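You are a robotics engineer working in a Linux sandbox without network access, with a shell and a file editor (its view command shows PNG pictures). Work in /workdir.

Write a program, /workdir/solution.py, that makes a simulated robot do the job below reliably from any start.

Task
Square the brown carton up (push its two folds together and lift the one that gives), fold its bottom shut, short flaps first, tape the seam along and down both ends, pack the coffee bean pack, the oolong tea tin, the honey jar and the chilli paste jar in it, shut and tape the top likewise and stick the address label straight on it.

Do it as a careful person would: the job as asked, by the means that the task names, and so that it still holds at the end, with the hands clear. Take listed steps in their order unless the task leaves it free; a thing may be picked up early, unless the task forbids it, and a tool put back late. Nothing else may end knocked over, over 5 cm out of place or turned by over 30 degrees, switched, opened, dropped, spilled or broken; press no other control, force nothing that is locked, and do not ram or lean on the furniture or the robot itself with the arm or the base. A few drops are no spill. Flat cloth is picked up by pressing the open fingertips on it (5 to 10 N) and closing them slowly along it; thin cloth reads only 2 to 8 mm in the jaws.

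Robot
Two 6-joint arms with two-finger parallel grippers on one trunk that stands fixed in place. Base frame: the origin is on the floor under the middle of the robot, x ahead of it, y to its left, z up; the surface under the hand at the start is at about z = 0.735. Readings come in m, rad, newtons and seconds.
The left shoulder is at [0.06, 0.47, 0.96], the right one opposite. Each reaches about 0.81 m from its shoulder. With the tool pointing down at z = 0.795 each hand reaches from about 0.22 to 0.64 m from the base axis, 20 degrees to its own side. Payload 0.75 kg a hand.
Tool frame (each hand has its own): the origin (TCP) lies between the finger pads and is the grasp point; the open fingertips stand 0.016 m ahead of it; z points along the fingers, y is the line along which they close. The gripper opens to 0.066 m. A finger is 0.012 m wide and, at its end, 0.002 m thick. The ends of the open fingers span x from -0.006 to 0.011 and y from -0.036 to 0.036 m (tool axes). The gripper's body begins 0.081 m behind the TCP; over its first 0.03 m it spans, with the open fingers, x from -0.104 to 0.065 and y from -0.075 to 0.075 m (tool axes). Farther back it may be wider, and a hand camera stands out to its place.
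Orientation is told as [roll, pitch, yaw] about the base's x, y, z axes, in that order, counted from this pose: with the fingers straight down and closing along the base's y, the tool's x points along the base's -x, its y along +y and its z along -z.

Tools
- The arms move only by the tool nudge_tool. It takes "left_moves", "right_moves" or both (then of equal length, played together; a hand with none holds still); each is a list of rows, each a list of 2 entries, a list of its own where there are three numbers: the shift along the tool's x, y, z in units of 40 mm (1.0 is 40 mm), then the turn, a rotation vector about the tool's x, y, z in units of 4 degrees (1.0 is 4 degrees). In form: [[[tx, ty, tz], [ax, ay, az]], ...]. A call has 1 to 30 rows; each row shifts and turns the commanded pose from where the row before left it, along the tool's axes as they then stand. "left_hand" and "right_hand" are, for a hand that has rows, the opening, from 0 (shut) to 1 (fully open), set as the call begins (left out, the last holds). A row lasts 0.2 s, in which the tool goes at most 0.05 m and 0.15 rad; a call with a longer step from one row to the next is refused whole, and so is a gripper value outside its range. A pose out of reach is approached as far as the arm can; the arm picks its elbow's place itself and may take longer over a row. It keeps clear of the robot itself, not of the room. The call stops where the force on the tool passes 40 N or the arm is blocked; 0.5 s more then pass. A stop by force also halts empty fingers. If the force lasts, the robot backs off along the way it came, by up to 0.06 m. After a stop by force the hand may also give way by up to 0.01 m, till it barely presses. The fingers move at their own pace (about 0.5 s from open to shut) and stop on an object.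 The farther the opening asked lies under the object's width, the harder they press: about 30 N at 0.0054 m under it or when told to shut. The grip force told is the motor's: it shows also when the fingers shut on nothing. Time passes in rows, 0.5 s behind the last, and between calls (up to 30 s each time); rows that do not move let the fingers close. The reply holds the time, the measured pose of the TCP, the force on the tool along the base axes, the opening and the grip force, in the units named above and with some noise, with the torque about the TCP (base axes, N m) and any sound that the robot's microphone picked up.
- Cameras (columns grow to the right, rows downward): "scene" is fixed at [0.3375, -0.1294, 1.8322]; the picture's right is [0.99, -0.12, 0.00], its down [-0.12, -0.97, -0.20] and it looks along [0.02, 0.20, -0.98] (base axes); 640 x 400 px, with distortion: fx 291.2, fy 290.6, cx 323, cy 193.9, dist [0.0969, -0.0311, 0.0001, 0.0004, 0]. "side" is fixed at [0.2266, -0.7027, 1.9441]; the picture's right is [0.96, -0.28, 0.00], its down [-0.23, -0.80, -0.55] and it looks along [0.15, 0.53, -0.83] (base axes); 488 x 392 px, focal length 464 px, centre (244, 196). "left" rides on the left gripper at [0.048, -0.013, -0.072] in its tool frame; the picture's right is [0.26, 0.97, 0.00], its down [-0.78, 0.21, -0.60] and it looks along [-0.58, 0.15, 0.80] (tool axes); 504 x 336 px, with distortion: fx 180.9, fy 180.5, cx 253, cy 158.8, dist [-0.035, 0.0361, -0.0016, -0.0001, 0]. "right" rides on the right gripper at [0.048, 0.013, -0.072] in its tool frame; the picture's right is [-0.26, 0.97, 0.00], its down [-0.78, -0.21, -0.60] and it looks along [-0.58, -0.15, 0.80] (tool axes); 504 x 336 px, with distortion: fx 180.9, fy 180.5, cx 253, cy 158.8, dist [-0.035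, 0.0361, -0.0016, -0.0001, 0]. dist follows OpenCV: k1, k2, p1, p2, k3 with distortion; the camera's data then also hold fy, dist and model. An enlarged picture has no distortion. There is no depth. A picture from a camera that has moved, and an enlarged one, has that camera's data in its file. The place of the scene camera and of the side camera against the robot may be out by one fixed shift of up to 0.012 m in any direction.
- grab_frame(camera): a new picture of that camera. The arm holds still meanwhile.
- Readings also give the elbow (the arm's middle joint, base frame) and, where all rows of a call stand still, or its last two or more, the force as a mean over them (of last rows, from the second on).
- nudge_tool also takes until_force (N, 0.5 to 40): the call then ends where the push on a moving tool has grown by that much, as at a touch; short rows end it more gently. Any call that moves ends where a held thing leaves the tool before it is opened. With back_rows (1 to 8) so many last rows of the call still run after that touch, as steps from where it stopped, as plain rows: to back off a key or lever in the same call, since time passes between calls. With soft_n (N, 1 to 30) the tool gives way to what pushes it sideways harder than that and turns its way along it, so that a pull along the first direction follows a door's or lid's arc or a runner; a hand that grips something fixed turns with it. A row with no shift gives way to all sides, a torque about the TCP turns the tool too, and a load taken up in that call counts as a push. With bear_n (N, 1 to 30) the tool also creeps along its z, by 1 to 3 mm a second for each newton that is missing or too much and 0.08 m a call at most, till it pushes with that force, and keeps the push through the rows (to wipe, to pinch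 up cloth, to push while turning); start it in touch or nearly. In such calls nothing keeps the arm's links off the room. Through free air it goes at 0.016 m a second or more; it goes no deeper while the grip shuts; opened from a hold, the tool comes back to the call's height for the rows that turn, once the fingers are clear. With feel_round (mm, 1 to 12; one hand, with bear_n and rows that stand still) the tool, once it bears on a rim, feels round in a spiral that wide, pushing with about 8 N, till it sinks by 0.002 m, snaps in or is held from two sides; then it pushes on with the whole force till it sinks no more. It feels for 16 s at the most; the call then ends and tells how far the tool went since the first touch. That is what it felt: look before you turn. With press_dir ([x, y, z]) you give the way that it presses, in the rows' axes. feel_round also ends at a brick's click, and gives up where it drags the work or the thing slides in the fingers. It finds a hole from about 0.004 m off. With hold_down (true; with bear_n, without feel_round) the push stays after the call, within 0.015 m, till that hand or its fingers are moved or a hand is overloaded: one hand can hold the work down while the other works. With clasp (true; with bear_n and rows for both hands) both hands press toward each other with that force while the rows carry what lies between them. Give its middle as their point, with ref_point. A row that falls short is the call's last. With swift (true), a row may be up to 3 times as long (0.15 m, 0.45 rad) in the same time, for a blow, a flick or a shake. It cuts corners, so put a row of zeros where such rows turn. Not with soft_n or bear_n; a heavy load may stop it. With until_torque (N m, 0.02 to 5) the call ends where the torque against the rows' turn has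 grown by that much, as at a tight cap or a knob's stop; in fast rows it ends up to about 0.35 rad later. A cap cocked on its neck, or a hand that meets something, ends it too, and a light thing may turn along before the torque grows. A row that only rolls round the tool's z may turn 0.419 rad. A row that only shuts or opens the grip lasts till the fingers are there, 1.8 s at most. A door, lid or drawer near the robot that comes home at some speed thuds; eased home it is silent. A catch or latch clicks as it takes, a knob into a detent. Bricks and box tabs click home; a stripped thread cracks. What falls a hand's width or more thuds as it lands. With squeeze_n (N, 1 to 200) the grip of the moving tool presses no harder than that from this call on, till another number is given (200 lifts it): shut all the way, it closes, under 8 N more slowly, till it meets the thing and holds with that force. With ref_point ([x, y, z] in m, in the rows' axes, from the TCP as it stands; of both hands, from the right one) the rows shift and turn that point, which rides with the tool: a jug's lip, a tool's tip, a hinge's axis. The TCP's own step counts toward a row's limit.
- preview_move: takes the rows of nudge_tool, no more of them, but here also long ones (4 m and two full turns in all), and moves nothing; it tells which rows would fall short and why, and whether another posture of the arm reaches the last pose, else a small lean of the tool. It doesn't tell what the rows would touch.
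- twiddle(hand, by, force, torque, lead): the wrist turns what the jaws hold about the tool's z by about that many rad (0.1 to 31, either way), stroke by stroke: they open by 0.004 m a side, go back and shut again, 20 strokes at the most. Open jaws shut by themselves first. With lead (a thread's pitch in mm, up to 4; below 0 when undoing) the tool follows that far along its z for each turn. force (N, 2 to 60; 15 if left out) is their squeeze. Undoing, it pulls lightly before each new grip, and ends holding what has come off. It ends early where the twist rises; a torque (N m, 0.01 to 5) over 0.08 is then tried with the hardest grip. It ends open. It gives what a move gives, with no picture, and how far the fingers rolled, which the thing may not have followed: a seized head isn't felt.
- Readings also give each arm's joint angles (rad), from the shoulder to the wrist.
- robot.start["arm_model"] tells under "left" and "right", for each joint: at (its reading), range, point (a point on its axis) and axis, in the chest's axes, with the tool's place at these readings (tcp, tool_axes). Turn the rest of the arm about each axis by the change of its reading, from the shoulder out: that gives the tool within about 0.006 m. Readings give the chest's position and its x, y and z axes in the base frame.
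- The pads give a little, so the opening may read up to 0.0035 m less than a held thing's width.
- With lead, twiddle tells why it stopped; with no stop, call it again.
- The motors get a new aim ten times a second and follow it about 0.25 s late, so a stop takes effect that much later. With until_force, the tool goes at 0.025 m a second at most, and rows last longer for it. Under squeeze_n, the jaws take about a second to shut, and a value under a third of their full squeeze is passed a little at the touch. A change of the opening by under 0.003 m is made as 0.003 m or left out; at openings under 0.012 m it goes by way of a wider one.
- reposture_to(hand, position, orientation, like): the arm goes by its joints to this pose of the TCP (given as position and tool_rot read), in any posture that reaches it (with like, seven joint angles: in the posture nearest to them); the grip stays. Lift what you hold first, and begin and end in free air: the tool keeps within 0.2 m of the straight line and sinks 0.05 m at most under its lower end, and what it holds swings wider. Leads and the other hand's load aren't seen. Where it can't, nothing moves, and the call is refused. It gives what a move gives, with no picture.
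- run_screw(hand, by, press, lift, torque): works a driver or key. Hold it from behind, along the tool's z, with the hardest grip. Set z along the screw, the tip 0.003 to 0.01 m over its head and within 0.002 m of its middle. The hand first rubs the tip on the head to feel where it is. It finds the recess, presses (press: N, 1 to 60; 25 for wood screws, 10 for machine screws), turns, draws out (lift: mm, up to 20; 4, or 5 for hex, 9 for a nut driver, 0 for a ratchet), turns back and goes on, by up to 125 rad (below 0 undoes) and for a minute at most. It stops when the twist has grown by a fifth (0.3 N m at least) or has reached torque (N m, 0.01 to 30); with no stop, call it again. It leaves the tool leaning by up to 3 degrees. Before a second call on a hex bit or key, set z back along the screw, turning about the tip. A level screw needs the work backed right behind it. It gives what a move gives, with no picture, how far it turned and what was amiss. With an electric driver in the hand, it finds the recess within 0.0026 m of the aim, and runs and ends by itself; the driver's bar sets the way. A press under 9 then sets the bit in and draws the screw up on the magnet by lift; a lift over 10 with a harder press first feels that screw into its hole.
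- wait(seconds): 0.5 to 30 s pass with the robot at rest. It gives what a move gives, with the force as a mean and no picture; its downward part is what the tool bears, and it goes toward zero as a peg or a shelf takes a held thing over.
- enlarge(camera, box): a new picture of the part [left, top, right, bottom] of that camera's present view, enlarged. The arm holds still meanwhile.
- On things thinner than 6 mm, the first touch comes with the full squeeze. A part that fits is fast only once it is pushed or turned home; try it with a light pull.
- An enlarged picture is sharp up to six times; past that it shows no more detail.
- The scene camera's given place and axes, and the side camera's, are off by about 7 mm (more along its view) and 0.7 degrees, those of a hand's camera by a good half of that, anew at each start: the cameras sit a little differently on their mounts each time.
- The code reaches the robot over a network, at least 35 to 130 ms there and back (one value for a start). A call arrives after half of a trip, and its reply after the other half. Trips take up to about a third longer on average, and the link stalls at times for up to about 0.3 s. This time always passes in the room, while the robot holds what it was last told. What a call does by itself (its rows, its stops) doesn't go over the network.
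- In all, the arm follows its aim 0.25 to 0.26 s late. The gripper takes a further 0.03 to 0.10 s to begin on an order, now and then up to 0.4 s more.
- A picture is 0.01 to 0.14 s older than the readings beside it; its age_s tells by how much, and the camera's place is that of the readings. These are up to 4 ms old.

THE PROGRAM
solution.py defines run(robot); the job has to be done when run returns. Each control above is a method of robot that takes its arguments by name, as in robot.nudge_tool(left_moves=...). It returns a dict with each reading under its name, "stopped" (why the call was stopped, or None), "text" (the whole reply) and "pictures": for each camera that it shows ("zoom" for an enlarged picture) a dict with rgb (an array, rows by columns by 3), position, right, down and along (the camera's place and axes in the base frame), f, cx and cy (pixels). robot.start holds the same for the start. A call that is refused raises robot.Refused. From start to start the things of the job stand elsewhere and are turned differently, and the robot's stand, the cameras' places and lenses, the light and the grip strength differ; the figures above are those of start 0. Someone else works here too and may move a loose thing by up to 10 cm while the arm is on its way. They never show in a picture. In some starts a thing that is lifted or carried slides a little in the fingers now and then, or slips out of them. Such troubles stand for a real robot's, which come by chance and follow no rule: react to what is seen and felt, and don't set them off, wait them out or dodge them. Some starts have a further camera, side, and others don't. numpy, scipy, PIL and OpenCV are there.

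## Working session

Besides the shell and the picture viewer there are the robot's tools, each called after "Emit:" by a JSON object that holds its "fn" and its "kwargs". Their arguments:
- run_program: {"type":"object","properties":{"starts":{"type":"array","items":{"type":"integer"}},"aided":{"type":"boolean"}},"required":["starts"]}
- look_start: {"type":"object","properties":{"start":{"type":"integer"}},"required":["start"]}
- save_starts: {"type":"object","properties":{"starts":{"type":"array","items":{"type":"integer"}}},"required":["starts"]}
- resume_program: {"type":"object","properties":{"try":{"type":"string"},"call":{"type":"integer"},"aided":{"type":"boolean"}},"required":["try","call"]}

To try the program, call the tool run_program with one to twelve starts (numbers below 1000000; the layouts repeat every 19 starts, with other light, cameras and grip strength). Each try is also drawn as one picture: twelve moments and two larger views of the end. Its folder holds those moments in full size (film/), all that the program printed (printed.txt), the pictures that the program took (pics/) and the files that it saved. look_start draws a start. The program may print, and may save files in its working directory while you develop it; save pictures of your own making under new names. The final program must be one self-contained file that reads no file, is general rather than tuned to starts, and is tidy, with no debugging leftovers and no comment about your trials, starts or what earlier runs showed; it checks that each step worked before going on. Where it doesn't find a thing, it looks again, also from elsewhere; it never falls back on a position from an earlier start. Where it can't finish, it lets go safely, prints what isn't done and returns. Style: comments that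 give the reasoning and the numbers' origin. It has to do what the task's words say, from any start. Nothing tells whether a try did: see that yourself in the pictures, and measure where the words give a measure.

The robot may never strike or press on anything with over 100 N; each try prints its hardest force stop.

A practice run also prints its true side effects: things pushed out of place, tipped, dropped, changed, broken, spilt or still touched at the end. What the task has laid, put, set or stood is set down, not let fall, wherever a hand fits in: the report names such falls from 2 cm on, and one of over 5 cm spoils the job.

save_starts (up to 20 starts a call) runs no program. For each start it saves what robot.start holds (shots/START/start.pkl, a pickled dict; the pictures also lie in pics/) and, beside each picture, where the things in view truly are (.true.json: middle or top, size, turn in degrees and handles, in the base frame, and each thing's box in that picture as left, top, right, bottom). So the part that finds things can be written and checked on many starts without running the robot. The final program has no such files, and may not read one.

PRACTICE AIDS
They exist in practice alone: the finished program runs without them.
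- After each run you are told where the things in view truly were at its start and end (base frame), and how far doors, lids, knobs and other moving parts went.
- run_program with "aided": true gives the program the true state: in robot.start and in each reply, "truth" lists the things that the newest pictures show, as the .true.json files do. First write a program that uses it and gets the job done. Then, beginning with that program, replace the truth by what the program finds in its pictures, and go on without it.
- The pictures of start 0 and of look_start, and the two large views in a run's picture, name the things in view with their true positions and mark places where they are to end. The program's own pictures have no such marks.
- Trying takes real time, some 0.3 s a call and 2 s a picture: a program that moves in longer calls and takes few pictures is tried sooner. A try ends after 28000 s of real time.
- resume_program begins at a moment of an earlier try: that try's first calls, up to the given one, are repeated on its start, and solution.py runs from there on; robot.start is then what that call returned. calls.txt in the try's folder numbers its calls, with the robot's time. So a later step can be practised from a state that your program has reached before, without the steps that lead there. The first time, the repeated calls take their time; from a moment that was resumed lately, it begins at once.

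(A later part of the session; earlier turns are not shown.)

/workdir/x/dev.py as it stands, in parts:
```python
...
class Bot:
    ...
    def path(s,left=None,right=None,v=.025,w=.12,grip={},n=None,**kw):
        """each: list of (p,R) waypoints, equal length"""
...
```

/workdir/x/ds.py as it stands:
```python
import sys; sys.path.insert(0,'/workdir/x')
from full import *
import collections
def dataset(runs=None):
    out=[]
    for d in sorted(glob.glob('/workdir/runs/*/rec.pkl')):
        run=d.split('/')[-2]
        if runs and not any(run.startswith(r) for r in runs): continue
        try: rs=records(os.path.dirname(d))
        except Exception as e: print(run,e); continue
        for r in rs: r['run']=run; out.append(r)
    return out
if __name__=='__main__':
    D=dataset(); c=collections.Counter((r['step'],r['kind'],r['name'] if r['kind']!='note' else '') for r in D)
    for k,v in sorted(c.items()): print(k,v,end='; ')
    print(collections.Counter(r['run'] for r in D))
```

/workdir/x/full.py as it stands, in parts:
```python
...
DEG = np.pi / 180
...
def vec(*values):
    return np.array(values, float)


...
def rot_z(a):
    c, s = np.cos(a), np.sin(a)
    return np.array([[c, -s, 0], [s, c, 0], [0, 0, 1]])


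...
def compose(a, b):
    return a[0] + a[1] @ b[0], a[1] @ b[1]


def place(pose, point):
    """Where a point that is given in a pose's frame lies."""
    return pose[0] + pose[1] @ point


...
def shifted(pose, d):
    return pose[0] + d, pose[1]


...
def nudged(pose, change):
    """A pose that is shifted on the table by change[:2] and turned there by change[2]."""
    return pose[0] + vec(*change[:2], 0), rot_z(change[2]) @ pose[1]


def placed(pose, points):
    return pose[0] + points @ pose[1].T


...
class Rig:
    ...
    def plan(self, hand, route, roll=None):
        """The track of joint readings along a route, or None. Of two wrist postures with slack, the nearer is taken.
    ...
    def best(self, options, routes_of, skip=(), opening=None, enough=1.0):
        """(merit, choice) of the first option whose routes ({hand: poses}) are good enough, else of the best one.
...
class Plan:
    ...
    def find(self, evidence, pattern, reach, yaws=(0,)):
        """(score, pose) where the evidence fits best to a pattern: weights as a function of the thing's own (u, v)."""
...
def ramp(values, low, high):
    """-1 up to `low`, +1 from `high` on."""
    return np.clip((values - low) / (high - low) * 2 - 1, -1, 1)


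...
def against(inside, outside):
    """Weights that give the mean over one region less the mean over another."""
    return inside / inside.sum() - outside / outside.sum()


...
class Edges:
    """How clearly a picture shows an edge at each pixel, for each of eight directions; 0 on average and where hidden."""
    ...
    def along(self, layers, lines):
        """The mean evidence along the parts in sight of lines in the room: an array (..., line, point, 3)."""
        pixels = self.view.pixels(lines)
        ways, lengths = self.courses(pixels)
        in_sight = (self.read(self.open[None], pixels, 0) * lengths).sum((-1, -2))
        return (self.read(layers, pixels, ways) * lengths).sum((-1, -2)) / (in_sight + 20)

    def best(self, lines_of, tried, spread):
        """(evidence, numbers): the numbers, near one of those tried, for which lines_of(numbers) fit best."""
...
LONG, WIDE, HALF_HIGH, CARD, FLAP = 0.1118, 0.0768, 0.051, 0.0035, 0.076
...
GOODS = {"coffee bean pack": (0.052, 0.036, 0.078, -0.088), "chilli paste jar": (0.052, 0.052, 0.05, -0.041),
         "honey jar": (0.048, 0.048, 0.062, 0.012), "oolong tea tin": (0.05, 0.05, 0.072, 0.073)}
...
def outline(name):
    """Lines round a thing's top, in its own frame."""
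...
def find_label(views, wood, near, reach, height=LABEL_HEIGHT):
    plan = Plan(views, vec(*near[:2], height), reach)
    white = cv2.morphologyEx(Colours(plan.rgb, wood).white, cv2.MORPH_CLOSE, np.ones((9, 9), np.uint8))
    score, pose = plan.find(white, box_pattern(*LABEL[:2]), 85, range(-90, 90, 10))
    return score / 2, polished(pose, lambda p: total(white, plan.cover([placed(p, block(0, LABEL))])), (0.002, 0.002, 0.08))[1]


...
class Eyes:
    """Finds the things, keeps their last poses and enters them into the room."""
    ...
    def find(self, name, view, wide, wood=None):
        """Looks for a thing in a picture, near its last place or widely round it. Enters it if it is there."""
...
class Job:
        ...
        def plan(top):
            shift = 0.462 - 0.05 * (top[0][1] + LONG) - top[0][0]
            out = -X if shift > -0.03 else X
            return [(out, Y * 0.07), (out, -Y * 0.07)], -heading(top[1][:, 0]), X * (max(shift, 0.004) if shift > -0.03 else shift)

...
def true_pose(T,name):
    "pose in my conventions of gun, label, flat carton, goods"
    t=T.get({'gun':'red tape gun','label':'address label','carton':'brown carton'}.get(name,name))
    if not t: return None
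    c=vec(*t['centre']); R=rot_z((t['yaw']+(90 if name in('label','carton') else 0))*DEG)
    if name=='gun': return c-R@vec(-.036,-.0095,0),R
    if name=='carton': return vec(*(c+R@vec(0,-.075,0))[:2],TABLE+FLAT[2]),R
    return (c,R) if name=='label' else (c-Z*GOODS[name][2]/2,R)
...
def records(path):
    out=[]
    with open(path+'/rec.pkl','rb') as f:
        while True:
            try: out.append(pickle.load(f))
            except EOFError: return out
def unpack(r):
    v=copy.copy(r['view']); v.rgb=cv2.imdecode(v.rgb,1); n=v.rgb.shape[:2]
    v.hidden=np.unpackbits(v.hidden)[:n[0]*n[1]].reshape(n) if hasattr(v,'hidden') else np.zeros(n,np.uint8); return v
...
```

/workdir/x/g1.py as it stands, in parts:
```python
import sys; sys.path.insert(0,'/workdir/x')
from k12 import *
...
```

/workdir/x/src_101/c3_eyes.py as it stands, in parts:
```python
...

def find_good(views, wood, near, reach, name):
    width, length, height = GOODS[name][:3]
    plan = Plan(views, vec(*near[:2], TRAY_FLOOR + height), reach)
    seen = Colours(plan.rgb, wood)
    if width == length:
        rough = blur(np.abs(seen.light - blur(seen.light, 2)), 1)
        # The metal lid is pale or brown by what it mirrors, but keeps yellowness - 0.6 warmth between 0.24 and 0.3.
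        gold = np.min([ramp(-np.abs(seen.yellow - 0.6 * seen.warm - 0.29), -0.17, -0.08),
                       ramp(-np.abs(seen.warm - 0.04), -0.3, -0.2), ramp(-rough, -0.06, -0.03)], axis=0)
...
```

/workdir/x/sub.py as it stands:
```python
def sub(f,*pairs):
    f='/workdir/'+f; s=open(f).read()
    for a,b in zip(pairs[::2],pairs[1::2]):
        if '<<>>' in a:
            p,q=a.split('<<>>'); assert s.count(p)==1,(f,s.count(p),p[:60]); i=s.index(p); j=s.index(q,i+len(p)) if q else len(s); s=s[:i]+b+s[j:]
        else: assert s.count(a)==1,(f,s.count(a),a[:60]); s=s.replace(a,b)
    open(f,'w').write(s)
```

View /workdir/v/m.png

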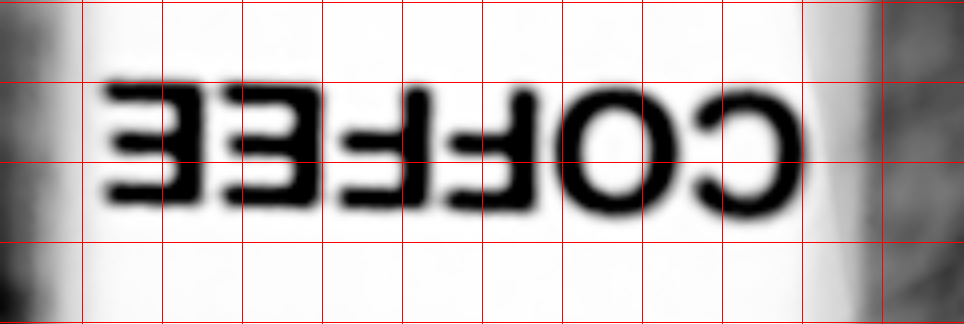

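```bash
cd /workdir && python3 - <<'EOF'
import sys; sys.path.insert(0,'/workdir/x')
from sub import sub
sub('src/c3_eyes.py','        # The pack is known by the word<<>>    return score / 2, shifted(pose, -Z * height)','''        # The pack has the colour of the wood, so it is known by the word on its top.
        ink = cv2.morphologyEx(np.log(plan.rgb[..., 1] + np.float32(8)), cv2.MORPH_BLACKHAT, np.ones((7, 7), np.uint8))
        score, pose = plan.find(ramp(ink / (cv2.dilate(ink, np.ones((7, 7))) + 0.1), 0.1, 0.6), word_pattern, 32, range(0, 360, 3))
''','def find_good(','''def word_pattern(u, v):
    """The word COFFEE on the pack's top, in mm as it is printed: its strokes against their gaps and the paper round it."""
    u, v = u * 1000, v * 1000
    off = [np.abs(np.hypot(u + 18.1, v) - 3.1) + 9 * ((u > -17) & (np.abs(v) < 1.5)), np.abs(np.hypot(u + 10.1, v) - 3.2)]
    for stem, arms in ((-4.3, (0, 3.2)), (2.4, (0, 3.2)), (9.2, (-3.2, 0, 3.2)), (16.6, (-3.2, 0, 3.2))):
        off += [np.hypot(u - stem, v - np.clip(v, -3.2, 3.2))] + [np.hypot(u - np.clip(u, stem, stem + 4.4), v - arm) for arm in arms]
    off, line = np.min(off, axis=0), (np.abs(u) < 22) & (np.abs(v) < 4)
    return against(off < 0.6, line & (off > 1.1)) + 0.4 * against(line, (np.abs(u) < 23) & (np.abs(np.abs(v) - 10) < 4))


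def find_good(''')
EOF
./build.py - && cd x && python3 g1.py cof | paste - - 
```

```text
 0 | cof 0.93 e8 false 0.37 [0.26 0.62] 0	 1 | cof 0.96 e9 false 0.41 [-0.01  0.22] -1
 2 | cof 0.75 e24 false 0.41 [0.02 0.27] 0	 3 | cof 0.87 e10 false 0.42 [0.13 0.27] 1
 4 | cof 0.78 e24 false 0.42 [0.16 0.23] 1	 5 | cof 0.98 e16 false 0.41 [0.25 0.33] 0
 6 | cof 0.73 e9 false 0.41 [0.23 0.19] -1	 7 | cof 0.66 e17 false 0.42 [-0.02  0.4 ] 1
 8 | cof 0.74 e8 false 0.43 [0.01 0.18] 1	 9 | cof 0.72 e19 false 0.38 [0.25 0.37] 0
10 | cof 0.84 e17 false 0.41 [0.23 0.15] -0	11 | cof 0.82 e20 false 0.42 [0.04 0.05] 0
12 | cof 0.88 e27 false 0.42 [0.08 0.2 ] -0	13 | cof 0.74 e28 false 0.42 [0.2  0.21] -1
14 | cof 0.92 e26 false 0.40 [0.02 0.14] 0	15 | cof 0.86 e19 false 0.42 [0.15 0.48] -0
16 | cof 0.87 e19 false 0.40 [0.14 0.32] 2	17 | cof 0.75 e13 false 0.41 [0.21 0.42] 1
18 | cof 0.64 e32 false 0.43 [0.2  0.14] 1	28 | cof 0.83 e9 false 0.39 [0.25 0.25] 0
```

```bash
cd /workdir && cat > x/g3.py <<'EOF'
import sys; sys.path.insert(0,'/workdir/x')
from ds import *
np.set_printoptions(precision=2)
for s in (0,1,3,16):
    rs=records(f'/workdir/runs/101_start{s}'); print('==',s)
    last={}
    for r in rs:
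        if r['kind']=='look' and r['name']=='carton': last[r['step']]=r
    first={}
    for r in rs:
        if r['kind']=='look' and r['name']=='carton': first.setdefault(r['step'],r)
    for r in [last['long1'],first['turn1'],last['turn1'],first['lay'],last['long2'],first['turn2'],first['back']]:
        v=unpack(r); E=Edges(v); top=r['found'].top
        ys=np.linspace(-.105,.105,7); out=[]
        for a,b in zip(ys,ys[1:]):
            out.append(sum(max(E.along(E.fine,placed(top,np.array([np.linspace(vec(sx*(.024+d),a,CARD),vec(sx*(.024+d),b,CARD),8)]))) for d in np.arange(-4,5)/1000) for sx in(1,-1))/2)
        prof=[E.along(E.fine,placed(top,np.array([np.linspace(vec(x,-.1,CARD),vec(x,.1,CARD),30)]))) for x in np.arange(-30,31)/1000]
        print(r['step'],np.array(out),'peaks',np.argmax(prof[:20])-30,np.argmax(prof[40:])+10)
    for nm,nxt in zip(GOODS,['chilli','honey','oolong','unsplay']):
        r=first[nxt]; v=unpack(r); top=r['found'].top; at=place(top,Y*GOODS[nm][3])
        sc,p=Eyes.FINDERS[nm]([v],r['wood'],at,(.06,.06)); t=true_pose(r['T'],nm)
        sc2,_=Eyes.FINDERS[nm]([unpack(first[nm.split()[0]])],r['wood'],at,(.06,.06))
        print('  ',nm[:6],'%.2f'%sc,np.round((p[0]-at)[:2]*1000),t and np.round((t[0]-at)[:2]*1000),'before %.2f'%sc2,end=';')
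    for r in (last['label'],[r for r in rs if r['name']=='end'][0]):
        v=unpack(r); E=Edges(v); top=r['true'].top if r['true'] else r['guess'].top
        base=compose(top,(vec(-.034,0,CARD),rot_z(np.pi/2)))
        tried=np.array(list(product(np.arange(-5,6)*.003,np.arange(-7,8)*.003,np.arange(-5,6)*3*DEG)))
        ev,n=E.best(lambda n:placed(nudged(base,n),outline('label')),tried,vec(.002,.002,DEG))
        print('\n   label %.2f'%ev,np.round(n[:2]*1000),round(n[2]/DEG,1),'white %.2f'%find_label([v],r['wood'],base[0],(.11,.11),base[0][2])[0],end='')
    print()
EOF
python3 x/g3.py
```

```text
== 0
long1 [0.1  0.09 0.09 0.08 0.09 0.09] peaks -15 29
turn1 [ 0.33  0.33  0.28  0.23  0.04 -0.01] peaks -23 25
turn1 [ 0.28  0.24  0.23  0.3   0.08 -0.01] peaks -25 23
lay [0.34 0.33 0.29 0.23 0.24 0.28] peaks -23 25
long2 [0.11 0.09 0.07 0.08 0.1  0.13] peaks -16 29
turn2 [ 0.35  0.34  0.3   0.26  0.04 -0.01] peaks -24 25
back [0.34 0.34 0.3  0.25 0.24 0.28] peaks -23 25
   coffee 0.29 [-25.   1.] [ 2. -3.] before 0.22;   chilli 0.90 [ 0. -2.] [ 0. -4.] before 0.00;   honey  0.83 [ 1. -1.] [ 1. -1.] before -0.00;   oolong 0.17 [-1.  0.] [-1. -2.] before 0.00;
   label 0.09 [ -7. -11.] 1.1 white 0.50
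   label 0.28 [-0.  0.] -2.7 white 0.64
== 1
long1 [0.13 0.14 0.14 0.15 0.17 0.14] peaks -18 24
turn1 [ 0.3   0.29  0.26  0.24  0.05 -0.  ] peaks -24 24
turn1 [ 0.3   0.29  0.25  0.27  0.07 -0.01] peaks -24 24
lay [0.3  0.3  0.26 0.25 0.29 0.3 ] peaks -24 24
long2 [0.11 0.11 0.09 0.11 0.12 0.1 ] peaks -17 28
turn2 [0.29 0.28 0.25 0.24 0.05 0.  ] peaks -24 23
back [0.3  0.29 0.26 0.24 0.28 0.3 ] peaks -24 24
   coffee 0.76 [-1. -1.] [-1. -1.] before 0.34;   chilli 0.74 [ 1. -2.] [-0. -2.] before 0.00;   honey  0.87 [-1.  2.] [-2. -1.] before 0.00;   oolong 0.11 [ -9. -37.] [0. 3.] before 0.05;
   label 0.11 [-5. 12.] -0.6 white 0.20
   label 0.36 [-1. -6.] 2.4 white 0.87
== 3
long1 [ 0.06  0.05  0.   -0.    0.07  0.07] peaks -30 17
turn1 [ 0.23  0.23  0.23  0.22  0.03 -0.01] peaks -25 23
turn1 [ 0.25  0.24  0.24  0.24  0.04 -0.  ] peaks -25 24
lay [0.23 0.23 0.23 0.24 0.24 0.25] peaks -24 25
long2 [ 0.06  0.06 -0.01 -0.01  0.05  0.07] peaks -30 14
turn2 [0.23 0.24 0.23 0.23 0.04 0.02] peaks -24 24
back [0.23 0.23 0.23 0.23 0.23 0.24] peaks -24 25
   coffee 0.73 [0. 0.] [-2. -1.] before 0.31;   chilli 0.90 [2. 0.] [ 1. -1.] before 0.00;   honey  0.80 [-1. -5.] [ 1. -5.] before 0.01;   oolong 0.22 [-1.  0.] [-1.  0.] before 0.06;
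   label 0.12 [-6.  8.] 0.2 white 0.02
   label 0.35 [-1. -7.] 1.9 white 0.92
== 16
long1 [0.01 0.02 0.02 0.04 0.02 0.03] peaks -11 30
turn1 [0.29 0.26 0.27 0.32 0.09 0.  ] peaks -24 24
turn1 [ 0.31  0.32  0.31  0.27  0.04 -0.01] peaks -25 24
lay [0.29 0.26 0.27 0.31 0.32 0.31] peaks -24 24
long2 [ 0.02  0.03 -0.01  0.01  0.03  0.05] peaks -11 14
turn2 [ 0.26  0.26  0.3   0.31  0.07 -0.01] peaks -24 24
back [0.26 0.26 0.29 0.31 0.31 0.27] peaks -25 23
   coffee 0.76 [ 0. -1.] [-1. -0.] before 0.33;   chilli 0.84 [-1. -1.] [-2.  1.] before 0.00;   honey  0.85 [-2.  1.] [-1.  1.] before 0.02;   oolong 0.13 [57. 58.] [-2.  1.] before 0.13;
   label 0.11 [-5. -8.] -0.3 white 0.47
   label 0.27 [0. 7.] -2.1 white 0.66
```

```bash
cd /workdir && wc -l src/*.py x/devtools.py && cat src/d_steps.py | sed -n 1,420p
```

```text
   199 src/a_math.py
   488 src/b_rig.py
   211 src/c1_view.py
   135 src/c2_cameras.py
   154 src/c3_eyes.py
   163 src/c4_carton.py
   187 src/c5_eyes.py
   939 src/d_steps.py
   232 x/devtools.py
  2708 total


# --------------------------------------------------------------------- steps

ROLLS = ((1, 1), (-1, -1), (1, -1), (-1, 1))
GUN_BALLS = np.array([[0.027 * np.cos(a), 0.027 * np.sin(a), 0, 0.027] for a in np.arange(8) * np.pi / 4]
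                     + [[u, -0.026, 0, 0.022] for u in (-0.11, -0.145, -0.175)]
                     + [[0.07, -0.035, 0, 0.025], [0.1, -0.055, 0, 0.022]])
FINGER_ENDS = np.array([[x, y, TIP] for x in (-0.006, 0.007) for y in (-0.035, -0.033, 0.033, 0.035)])
LEFT_CORNER = vec(-0.005, 0.033, TIP)
# wall angle; left hand: height, roll, tilt, swing, lean
AT_FOLD = np.array([(20, 0, -12, 28, 45, 0), (30, 0.003, -8, 28, 60, 4), (45, 0.005, 0, 22, 85, 18),
                    (60, 0.005, 0, 10, 90, 28), (75, 0.005, 0, 0, 90, 35), (88, 0.005, 0, 0, 90, 40)])
ALONG = 0, -0.03, 0.03
SQUEEZES = list(product((0, 0.03, 0.06, 0.09), ALONG, (1, -1)))
BOTTOM_UP, UPRIGHT = 0.912, 0.838
FORK = 0.04


def left_at_fold(along, angle, gap, least=0.0):
    low, roll, tilt, swing, lean = (np.interp(angle, AT_FOLD[:, 0], column) for column in AT_FOLD.T[1:])
    across = rot_z(-swing * DEG) @ -Y
    axes = rot_x(-lean * DEG) @ axes_zy(across * np.tan(tilt * DEG) - Z, -across) @ rot_y(roll * DEG)
    return posed(axes, LEFT_CORNER, vec(along, gap, max(low, least) - ((FINGER_ENDS - LEFT_CORNER) @ axes[2]).min()))


def outer_tip(roll):
    return vec(0, -0.033 * roll, TIP)


def right_fold(along, angle, reach=0.15):
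    return vec(along, -0.22, CARD) + rot_x(-angle * DEG) @ -Y * reach


def right_at_fold(along, angle, gap, roll):
    return posed(axes_zx(Y * np.tan(15 * DEG) - Z, -X * roll), outer_tip(roll), right_fold(along, angle, 0.152 + gap))


def at_folds(fold, option, angle, gap, up=0.0):
    shift, along, roll = option
    fold = shifted(fold, Z * up - Y * shift * max(angle - 25, 0) / 35)
    return {"left": compose(fold, left_at_fold(along, angle, gap)),
            "right": compose(fold, right_at_fold(along, angle, min(gap, -0.008) if angle > 40 else gap, roll))}


def squeezing(fold, option):
    stops = ((2, 0.008, 0.05), (2, 0.006), (2, -0.007), (20, -0.012), (30, -0.009), (45, -0.004), (60, -0.002),
             (45, -0.005), (30, -0.005), (20, -0.004), (20, 0.008), (20, 0.01, 0.06))
    return by_hand([at_folds(fold, option, *stop) for stop in stops])


def astride(along, angle, gap, roll, tilt, pitch):
    axes = rot_y(-pitch * DEG) @ axes_zx(Y * np.tan(tilt * DEG) - Z, -X * roll)
    fold = right_fold(along, angle)
    edge = fold + rot_x(-angle * DEG) @ -Z * CARD
    z = fold[2] + CARD - FORK * axes[2, 1] * roll + 0.006 * abs(axes[2, 0])
    slope = min(-axes[1, 2] / axes[2, 2], 1 / np.tan(angle * DEG))
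    return posed(axes, vec(0, -FORK / 2 * roll, TIP), vec(along, edge[1] + max(edge[2] - z, 0) * slope - gap, z))


def aimed(head, dip, roll):
    return axes_zx(rot_z(head * DEG) @ rot_y(dip * DEG) @ X, roll * Z)


def tip_at(frame, axes, at):
    return compose(frame, posed(axes, POINT, at))


def drawn_back(pose, distance):
    return shifted(pose, -pose[1][:, 2] * distance)


def flap_push(top, out, head, along, roll, angles, steepest=50):
    return [tip_at(top, aimed(head, np.clip(28 + a / 4, 28, steepest), roll),
                   on_flap(out, a, 0.06 - 0.008 * np.clip(a / 90, 0, 1)) + along) for a in angles]


def by_hand(stops):
    """Routes out of a list of stops, each a pose for both hands."""
    return {hand: [stop[hand] for stop in stops] for hand in HANDS}


class Job:
    def __init__(self, rig, eyes):
        self.rig, self.eyes = rig, eyes
        self.busy = ()                  # the hands that must stay where they are
        self.looked = None              # what was looked at last, and the robot's time then
        self.grasp = None               # while the gun is held: the tool's pose in its frame
        self.gun_home, self.gun_put_back = None, True
        self.packed, self.strips, self.turns = [], 0, 0
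        self.twist = None
        self.heights = iter((0, -0.001, 0.0007) * 9)

    def look(self, name, wide=False):
        """Finds a thing: with the hands out of the way, else widely with the arms parked, else from a hand's camera."""
        rig, eyes = self.rig, self.eyes
        if self.looked != (name, rig.reading["time"]):
            free = [hand for hand in HANDS if hand not in self.busy]
            for hand in free:
                self.step_aside(hand, name)
            if wide or not eyes.find(name, eyes.view_of(name, False), False):
                self.park(*free)
                if not eyes.find(name, eyes.view_of(name, True), True) and not any(self.look_from(hand, name) for hand in free):
                    raise Trouble(f"the {name} is not to be found")
            self.looked = name, rig.reading["time"]
        return eyes.carton.top if name == "carton" else eyes.at[name]

    def step_aside(self, hand, name):
        """Takes a hand out to its side if it hides a thing from the scene camera."""
        rig, arm = self.rig, self.rig.arms[hand]

        def hides(q):
            return self.eyes.hides(rig.arm_balls(hand, q), name) > 0.05

        rig.withdraw(hand)
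        if not hides(arm.goal):
            return
        for out, back, up in product((0.07, 0.14, 0.22), (0, -0.07), (0.02, 0.07)):
            end = shifted(rig.goal(hand), vec(back, out * SIDE[hand], up))
            track = arm.track(rig.sample({hand: [end]}, 0.035, 0.12)[hand], arm.goal)
            if track and not hides(track[-1]) and rig.gaps(hand, track).min() > 0.015 and rig.follow({hand: track}):
                return
        self.park(hand)

    def look_from(self, hand, name):
        """Looks for a thing with a hand's camera, from 0.35 m off."""
        rig, eyes = self.rig, self.eyes
        target = eyes.carton.lid()[0][0] if name == "carton" else eyes.at[name][0]
        ahead = place(eyes.cameras.mount[hand], vec(0, -0.14, 0.32))        # in the picture's upper part, over the fingers
        head = heading(target - SHOULDER[hand]) / DEG
        try:
            rig.enter(list(product((70, 55, 40), (1, -1))), lambda option: {hand: [posed(aimed(head, *option), ahead, target)] * 2}, "look")
        except Trouble:
            return False
        view = eyes.close_up(hand)
        return eyes.find(name, view, True, wood_tints(Plan([view], vec(*target[:2], TABLE), (0.3, 0.3))))

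    def begin(self, name, options, routes_of, what, opening, skip=()):
        """Looks at a thing and takes the hands to the start of the best of its routes: anew, if it has moved by then.

        The check with the hands over it is the less sure one; where a second look refutes it, it is not made again."""
        seen = None
        for _ in range(4):
            pose = self.look(name)
            option, routes = self.rig.enter(options, partial(routes_of, pose), what, (name, *skip), opening)
            if seen and apart(seen, pose)[0] < 0.004 or not self.eyes.moved(name, next(iter(routes))):
                self.rig.settle(*routes, rounds=3)
                return pose, option, routes
            seen, self.looked = pose, None
        raise Trouble(f"the {name} does not stay in its place")

    def seen(self):
        self.look("carton")
        return self.eyes.carton

    def play(self, routes, first, last=None, **how):
        return self.rig.move({hand: route[first:last] for hand, route in routes.items()}, **how)

    def park(self, *hands):
        """Takes hands out to their own side, where they hide nothing from the scene camera."""
        rig = self.rig
        for hand in hands:
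            side = SIDE[hand]
            if norm(rig.goal(hand)[0] - vec(0.14, 0.7 * side, 1.12)) > 0.01:
                rig.enter((0.8, 0, 1.6), lambda yaw: {hand: [(vec(0.14, 0.7 * side, 1.12), rot_z(yaw * side) @ DOWN)] * 2}, "park")

    def get_ready(self):
        """Calibrates arms and cameras against each other, and finds the things."""
        rig, cameras = self.rig, self.eyes.cameras
        # Until then the hands' places are some centimetres in doubt: they keep over all that stands on the table.
        rig.room.put("all", BASE, (vec(0.6, 0, 0.78), vec(0.6, 1, 0.05)), (vec(0.8, 0, 0.87), vec(0.17, 0.8, 0.17)),
                     (vec(0.8, 0.8, 1), vec(0.31, 0.29, 1)))
        self.park(*HANDS)
        table, heights = self.eyes.take_stock()
        looks = []
        for hand in HANDS:
            for q in cameras.POSTURES:
                if rig.gaps(hand, [q], HANDS)[0] > 0.015:
                    rig.travel(hand, q)
                    looks.append((hand, *cameras.from_hand(hand), rig.arms[hand].way.copy()))
            self.park(hand)
        sights, left = cameras.calibrate(table, heights, looks)
        if left > 0.4 * DEG or min(sum(sight[0] == hand for sight in sights) for hand in HANDS) < 6:
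            raise Trouble("the cameras do not agree on where the arms are")
        rig.room.remove("all")
        self.eyes.take_stock()

    def work_place(self, taping=False):
        """Where the standing carton is worked on."""
        at = {name: pose[0][1] for name, pose in self.eyes.at.items()}
        height = self.eyes.carton.top[0][2] if not self.eyes.carton.lies() else BOTTOM_UP
        y = max(0.02, at["label"] + 0.4 if height < 0.9 else 0)
        if not taping:
            y = min(y, 0.09, *(at[name] - 0.31 for name in GOODS if name not in self.packed))
        x = max(0.4, self.eyes.corner[0] + 0.085)
        return vec(x, max(y, at["gun"] + 0.2, x - 0.415), height), np.eye(3)

    # ------------------------------------------------------------ squaring

    def make_room(self):
        """Slides the flat carton, under two fingertips, to where both hands fit at its folds."""
        rig, eyes = self.rig, self.eyes
        fold = Y * FLAT[1] - Z * FLAT[2], np.eye(3)
        folds = np.array([[x, y, 0, 0] for x in np.linspace(-FLAT[0], FLAT[0], 26) for y in (-FLAT[1], FLAT[1])])
        hands = np.concatenate([balls_at(pose, hand_balls(MAX_OPENING)) for along in ALONG for stop in ((2, 0.006), (30, -0.008))
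                                for pose in at_folds(fold, (0, along, 1), *stop).values()])

        def merit(flat):
            return rig.best(SQUEEZES, partial(squeezing, compose(flat, fold)), ("carton", "table"), MAX_OPENING, enough=0.7)[0]

        def gaps(flats, balls):
            return rig.room.gaps(np.array([balls_at(flat, balls) for flat in flats]), ("carton", "table"))

        def fit(flats):
            return np.minimum(gaps(flats, hands).reshape(len(flats), len(ALONG), -1).min(2).max(1), 0.012)

        def target(flat):
            changes = np.array(list(product(np.arange(-4, 6) * 0.015, np.arange(-4, 6) * 0.01, np.arange(-6, 7) * 3 * DEG)))
            flats = [nudged(flat, change) for change in changes]
            x, yaw = flat[0][0] + changes[:, 0], heading(flat[1][:, 0]) + changes[:, 2]
            # On its way the carton must come no nearer to its neighbours than it is, or than 5 mm.
            room = min(gaps([flat], folds).min(), 0.005)
            brush = np.min([gaps([nudged(flat, change * t) for change in changes], folds).min(1) - room for t in (0.2, 0.4, 0.7, 1)], axis=0)
            worth = (fit(flats) + 3 * np.minimum(brush, 0) - np.abs(np.clip(x, max(0.365, eyes.corner[0] + 0.1), 0.47) - x)
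                     - 0.03 * (np.hypot(*changes.T[:2]) + np.abs(x - 0.45) / 2) - 0.005 * (np.abs(changes[:, 2]) + np.abs(yaw)))
            # That is a quick guess. The best places by it are tried with the whole move, and the arms' reach.
            best = -np.inf, flat
            for index in np.argsort(-worth)[:40]:
                if best[0] < worth[index] + 0.0084:
                    best = max(best, (worth[index] + 0.012 * min(merit(flats[index]), 0.7), flats[index]), key=lambda pair: pair[0])
            return best[1]

        def routes_of(_, option):
            dip, rolls = option
            flat = eyes.carton.flat()
            stops = [(flat, 0.04, 0), (flat, 0.006, 0), (flat, -0.001, 3), (to, -0.001, 3), (to, 0.04, 0)]
            return {hand: [rig.pressing(hand, tip_at(BASE, aimed(-55 * side, dip, roll), place(pose, vec(-0.03, 0.15 * side, up + 0.005 - 0.002 * side))), -Z * force)
                           for pose, up, force in stops] for (hand, side), roll in zip(SIDE.items(), rolls)}

        for _ in range(3):
            flat = self.seen().flat()
            P('   FIT', fit([flat]), round(merit(flat), 2))  # DEV
            if merit(flat) > 0.55 and flat[0][0] > 0.355:
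                return
            to = target(flat)
            if max(apart(flat, to)) < 0.001:
                return
            P('   SLIDE', np.round((to[0] - flat[0]) * 1000), round((heading(to[1][:, 0]) - heading(flat[1][:, 0])) / DEG), fit([to]))  # DEV
            _, _, routes = self.begin("carton", [(82, rolls) for rolls in ROLLS], routes_of, "slide the flat carton", 0, ("table",))
            self.play(routes, 1, 2, step=0.012)
            self.play(routes, 2, 4, step=0.005)
            self.play(routes, 4, step=0.012)
            eyes.enter("carton", to)

    def square(self):
        if self.seen().skew > 83:
            self.make_room()
            self.squeeze(next(self.heights))
            self.park(*HANDS)
        if self.seen().skew < 83:
            self.open_out()

    def squeeze(self, higher):
        rig, eyes = self.rig, self.eyes
        raised = {hand: 0.0 for hand in HANDS}

        def hands(option, *stop):
            return {hand: shifted(pose, Z * raised[hand]) for hand, pose in at_folds(eyes.carton.left_fold(), option, *stop).items()}

        def routes_of(_, option):
            routes = squeezing(eyes.carton.left_fold(), option)
            return {hand: [shifted(pose, Z * raised[hand]) for pose in route] for hand, route in routes.items()}

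        _, option, _ = self.begin("carton", SQUEEZES, routes_of, "squeeze the folds", MAX_OPENING, ("table",))
        points = {"left": LEFT_CORNER, "right": outer_tip(option[2])}

        def span():
            return norm(np.subtract(*(place(rig.pose(hand), points[hand]) for hand in HANDS)))

        def told():  # DEV
            return round(span() * 1000, 1), *[np.round(rig.miss(hand, points[hand]) * 1000, 1) for hand in HANDS], *[np.round(rig.force(hand)) for hand in HANDS]  # DEV

        rig.move(hands(option, 2, 0.007, 0.012), step=0.015)
        rig.settle(*HANDS)
        touch = hands(option, 2, 0.006)
        touch["right"] = shifted(touch["right"], -Z * 0.0078)
        rig.move({hand: shifted(pose, -Z * 0.004) for hand, pose in touch.items()}, step=0.005)
        for hand, more in (("left", 0.0005), ("right", higher)):
            raised[hand] = np.clip(place(rig.pose(hand), points[hand])[2] - place(touch[hand], points[hand])[2], -0.003, 0.003) + more
        rig.move(hands(option, 2, 0.003), step=0.005)
        for hand in HANDS:
            rig.settle(hand, point=points[hand], within=vec(0.002, 0.0015, 0.0006), rounds=8)
        P('   SET', np.round([raised[hand] * 1000 for hand in HANDS], 1), *told())  # DEV
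        rig.swivel({hand: -eyes.carton.top[1][:, 1] * side * 0.01 for hand, side in SIDE.items()})
        flat = span()
        P('   FLAT', *told())  # DEV
        if DRY: flat = 0.37  # DEV
        push, opened = 0.007, False
        while not opened and flat > 0.361 and push < 0.04 and abs(rig.force("right")[1]) < 27:
            push += 0.005
            raised["left"] += 0.001 + np.clip((rig.force("left")[2] - 6) / 3000, -0.002, 0.005)
            try:
                for angle in (8, 20):
                    rig.move(hands(option, angle, -push), step=0.008)
            except Stop:
                break
            P('   PUSH', round(push * 1000), round(raised["left"] * 1000, 1), *told())  # DEV
            opened = flat - span() > 0.0023
            if DRY: opened, flat = True, span() + 0.005  # DEV
        self.eyes.note("20")  # DEV
        raised["left"] = 0.0
        if opened and flat - span() < 0.02:
            routes = routes_of(None, option)
            self.play(routes, 3, 7, step=0.006)
            self.eyes.note("60")  # DEV
            self.play(routes, 7, step=0.008)
            eyes.expect_lying(eyes.carton.left_fold(), 70)
        else:
            rig.move(by_hand([hands(option, *stop) for stop in ((12, -0.008), (1, -0.005), (2, 0.006), (2, 0.008, 0.05))]), step=0.006)

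    def open_out(self):
        rig, eyes = self.rig, self.eyes

        def fold_at(shift):
            return shifted(eyes.carton.left_fold(), Y * (0.004 - shift))

        def together(option, angle, down=-1.0, away=0.0, up=0.0):
            shift, along, roll, tilt, pitch = option
            start = np.clip(90 - eyes.carton.skew, 10, 80)
            angle, steep = max(angle, start), max(start, 42)
            fold = shifted(fold_at(shift * np.clip((angle - steep) / (85 - steep), 0, 1)), Z * up)
            high, slope = np.interp(angle, (22, 42, 60, 90), (0.0055, 0.0095, 0.014, 0.03)), max(angle, 35) * DEG
            left = left_at_fold(along, angle, (CARD - (high - CARD) * np.cos(slope)) / np.sin(slope), high)
            right = astride(along, angle, away, roll, tilt, pitch * min(angle / 90, 1) ** 2)
            spring = Y * np.interp(angle, (start, 99), (0, 4))
            return {"left": rig.pressing("left", compose(fold, left), -spring), "right": rig.pressing("right", compose(fold, right), spring - Z * down)}

        def alone(option, angle, down, more=0.0):
            shift, along, roll, tilt, pitch = option
            arc = right_fold(0, angle) - right_fold(0, 99) + Y * more - Z * (MAX_OPENING - FORK) / 2 * np.sin(tilt * DEG)
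            return rig.pressing("right", compose(fold_at(shift), shifted(astride(along, 99, 0, roll, tilt, pitch), arc)), Y * 2 * (down > 2) - Z * down)

        def back(option, more):
            way = [alone(option, *stop, more) for stop in ((122, 1.5), (110, 1), (98, 0), (90, -1))]
            return way + [shifted(way[-1], Z * 0.045)]

        def routes_of(_, option):
            stops = (0, -1, 0.016, 0.05), (0, -1, 0.016), (0, -1, -0.005), (30, -1, -0.006), (42, 0, -0.003), (56, 0.5), (70, 1.5), (85, 3), (92, 5), (99, 7)
            routes = by_hand([together(option, *stop) for stop in stops])
            routes["left"] += [drawn_back(routes["left"][-1], 0.025), shifted(drawn_back(routes["left"][-1], 0.07), Z * 0.03)]
            routes["right"] += [alone(option, *stop) for stop in ((99, 7), (108, 5), (118, 3.5), (127, 3), (135, 3))] + back(option, 0)
            return routes

        def is_free(shift):
            walls = [[x, y + np.cos(angle * DEG) * r, np.sin(angle * DEG) * r, 0.012] for y, angle in ((0, 43), (-0.22, 100))
                     for x in np.linspace(-0.13, 0.13, 10) for r in np.linspace(0.03, 0.155, 7)]
            return fold_at(shift)[0][1] > 0.03 and rig.room.gaps(balls_at(fold_at(shift), np.array(walls)), ("carton", "table")).min() > 0

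        wanted = eyes.carton.left_fold()[0][1] - 0.11 - self.work_place()[0][1]
        shifts = sorted(filter(is_free, np.arange(0, 0.125, 0.015)), key=lambda s: abs(s - wanted)) or [0.06]
        options = [(shift, along, *right) for shift in shifts for along in ALONG for right in ((1, 20, 12), (1, 20, 25), (1, 28, 25), (1, 22, 0), (-1, 22, 25))]
        _, option, routes = self.begin("carton", options, routes_of, "open the carton out", MAX_OPENING, ("table",))
        self.play(routes, 1, 2, step=0.012, opening={"right": FORK})
        rig.settle(*HANDS, point=LEFT_CORNER, within=0.001)
        self.eyes.note("42")  # DEV
        self.play(routes, 2, 10, step=0.006)
        rig.move({"right": routes["right"][10]}, step=0.003, opening={"right": MAX_OPENING})
        self.eyes.note("42")  # DEV
        rig.move({"left": routes["left"][10:]}, step=0.012)
        eyes.expect_lying(fold_at(option[0]), -5)
        self.park("left")
        self.eyes.note("alone")  # DEV
        if DRY: rig.miss = lambda *_: vec(0, 0, 1)  # DEV
        if rig.miss("right")[2] < 0.005:
            rig.move({"right": shifted(rig.goal("right"), Z * 0.06)})
            eyes.expect_lying(fold_at(option[0]), 65)
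            return
        rig.move({"right": routes["right"][11:15]}, step=0.006)
        if DRY: del rig.miss  # DEV
        more = 0.0
        while rig.pose("right")[0][2] > alone(option, 133, 0)[0][2] and more < 0.04:
            if DRY: break  # DEV
            more += 0.007
            rig.move({"right": alone(option, 135, 3, more)}, step=0.005)
        P('   MORE', more, round((rig.pose("right")[0][2] - alone(option, 135, 0)[0][2]) * 1000, 1))  # DEV
        self.eyes.note("137")  # DEV
        rig.move({"right": back(option, more)}, step=0.007)
        eyes.expect_lying(fold_at(option[0] - more - 0.01), 3)

    def line_up(self):
        """Pushes the lying carton by its upper flap's edge to where the hands have room between it and the robot."""
        def plan(top):
            shift = 0.462 - 0.05 * (top[0][1] + LONG) - top[0][0]
            out = -X if shift > -0.03 else X
            return [(out, Y * 0.07), (out, -Y * 0.07)], -heading(top[1][:, 0]), X * (max(shift, 0.004) if shift > -0.03 else shift)

        for _ in range(3):
            _, askew, shift = plan(self.seen().lid()[0])
            if 0 < shift[0] < 0.008 and abs(askew) < 7 * DEG:
                return
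            self.push(plan)

    # --------------------------------------------------------------- flaps

    def fold_short(self, start=-25):
        def routes_of(top, rolls):
            return {hand: flap_push(top, Y * side, -90 * side, 0, roll, (start, 0, 30, 60, 90, 97, 70, 25), 45)
                    for (hand, side), roll in zip(SIDE.items(), rolls)}

        _, _, routes = self.begin("carton", ROLLS, routes_of, "fold the short flaps", 0)
        self.play(routes, 1, 6, step=0.01)
        self.play(routes, 6, step=0.015)
        self.eyes.expect(upper=(*self.eyes.carton.upper[:2], 46, 46))

    def fold_long(self):
        rig = self.rig

        def fork(angle, roll):
            return posed(aimed(-90, 45, roll), POINT, on_flap(Y, angle, 0.035, 0.006) + X * WIDE)
```

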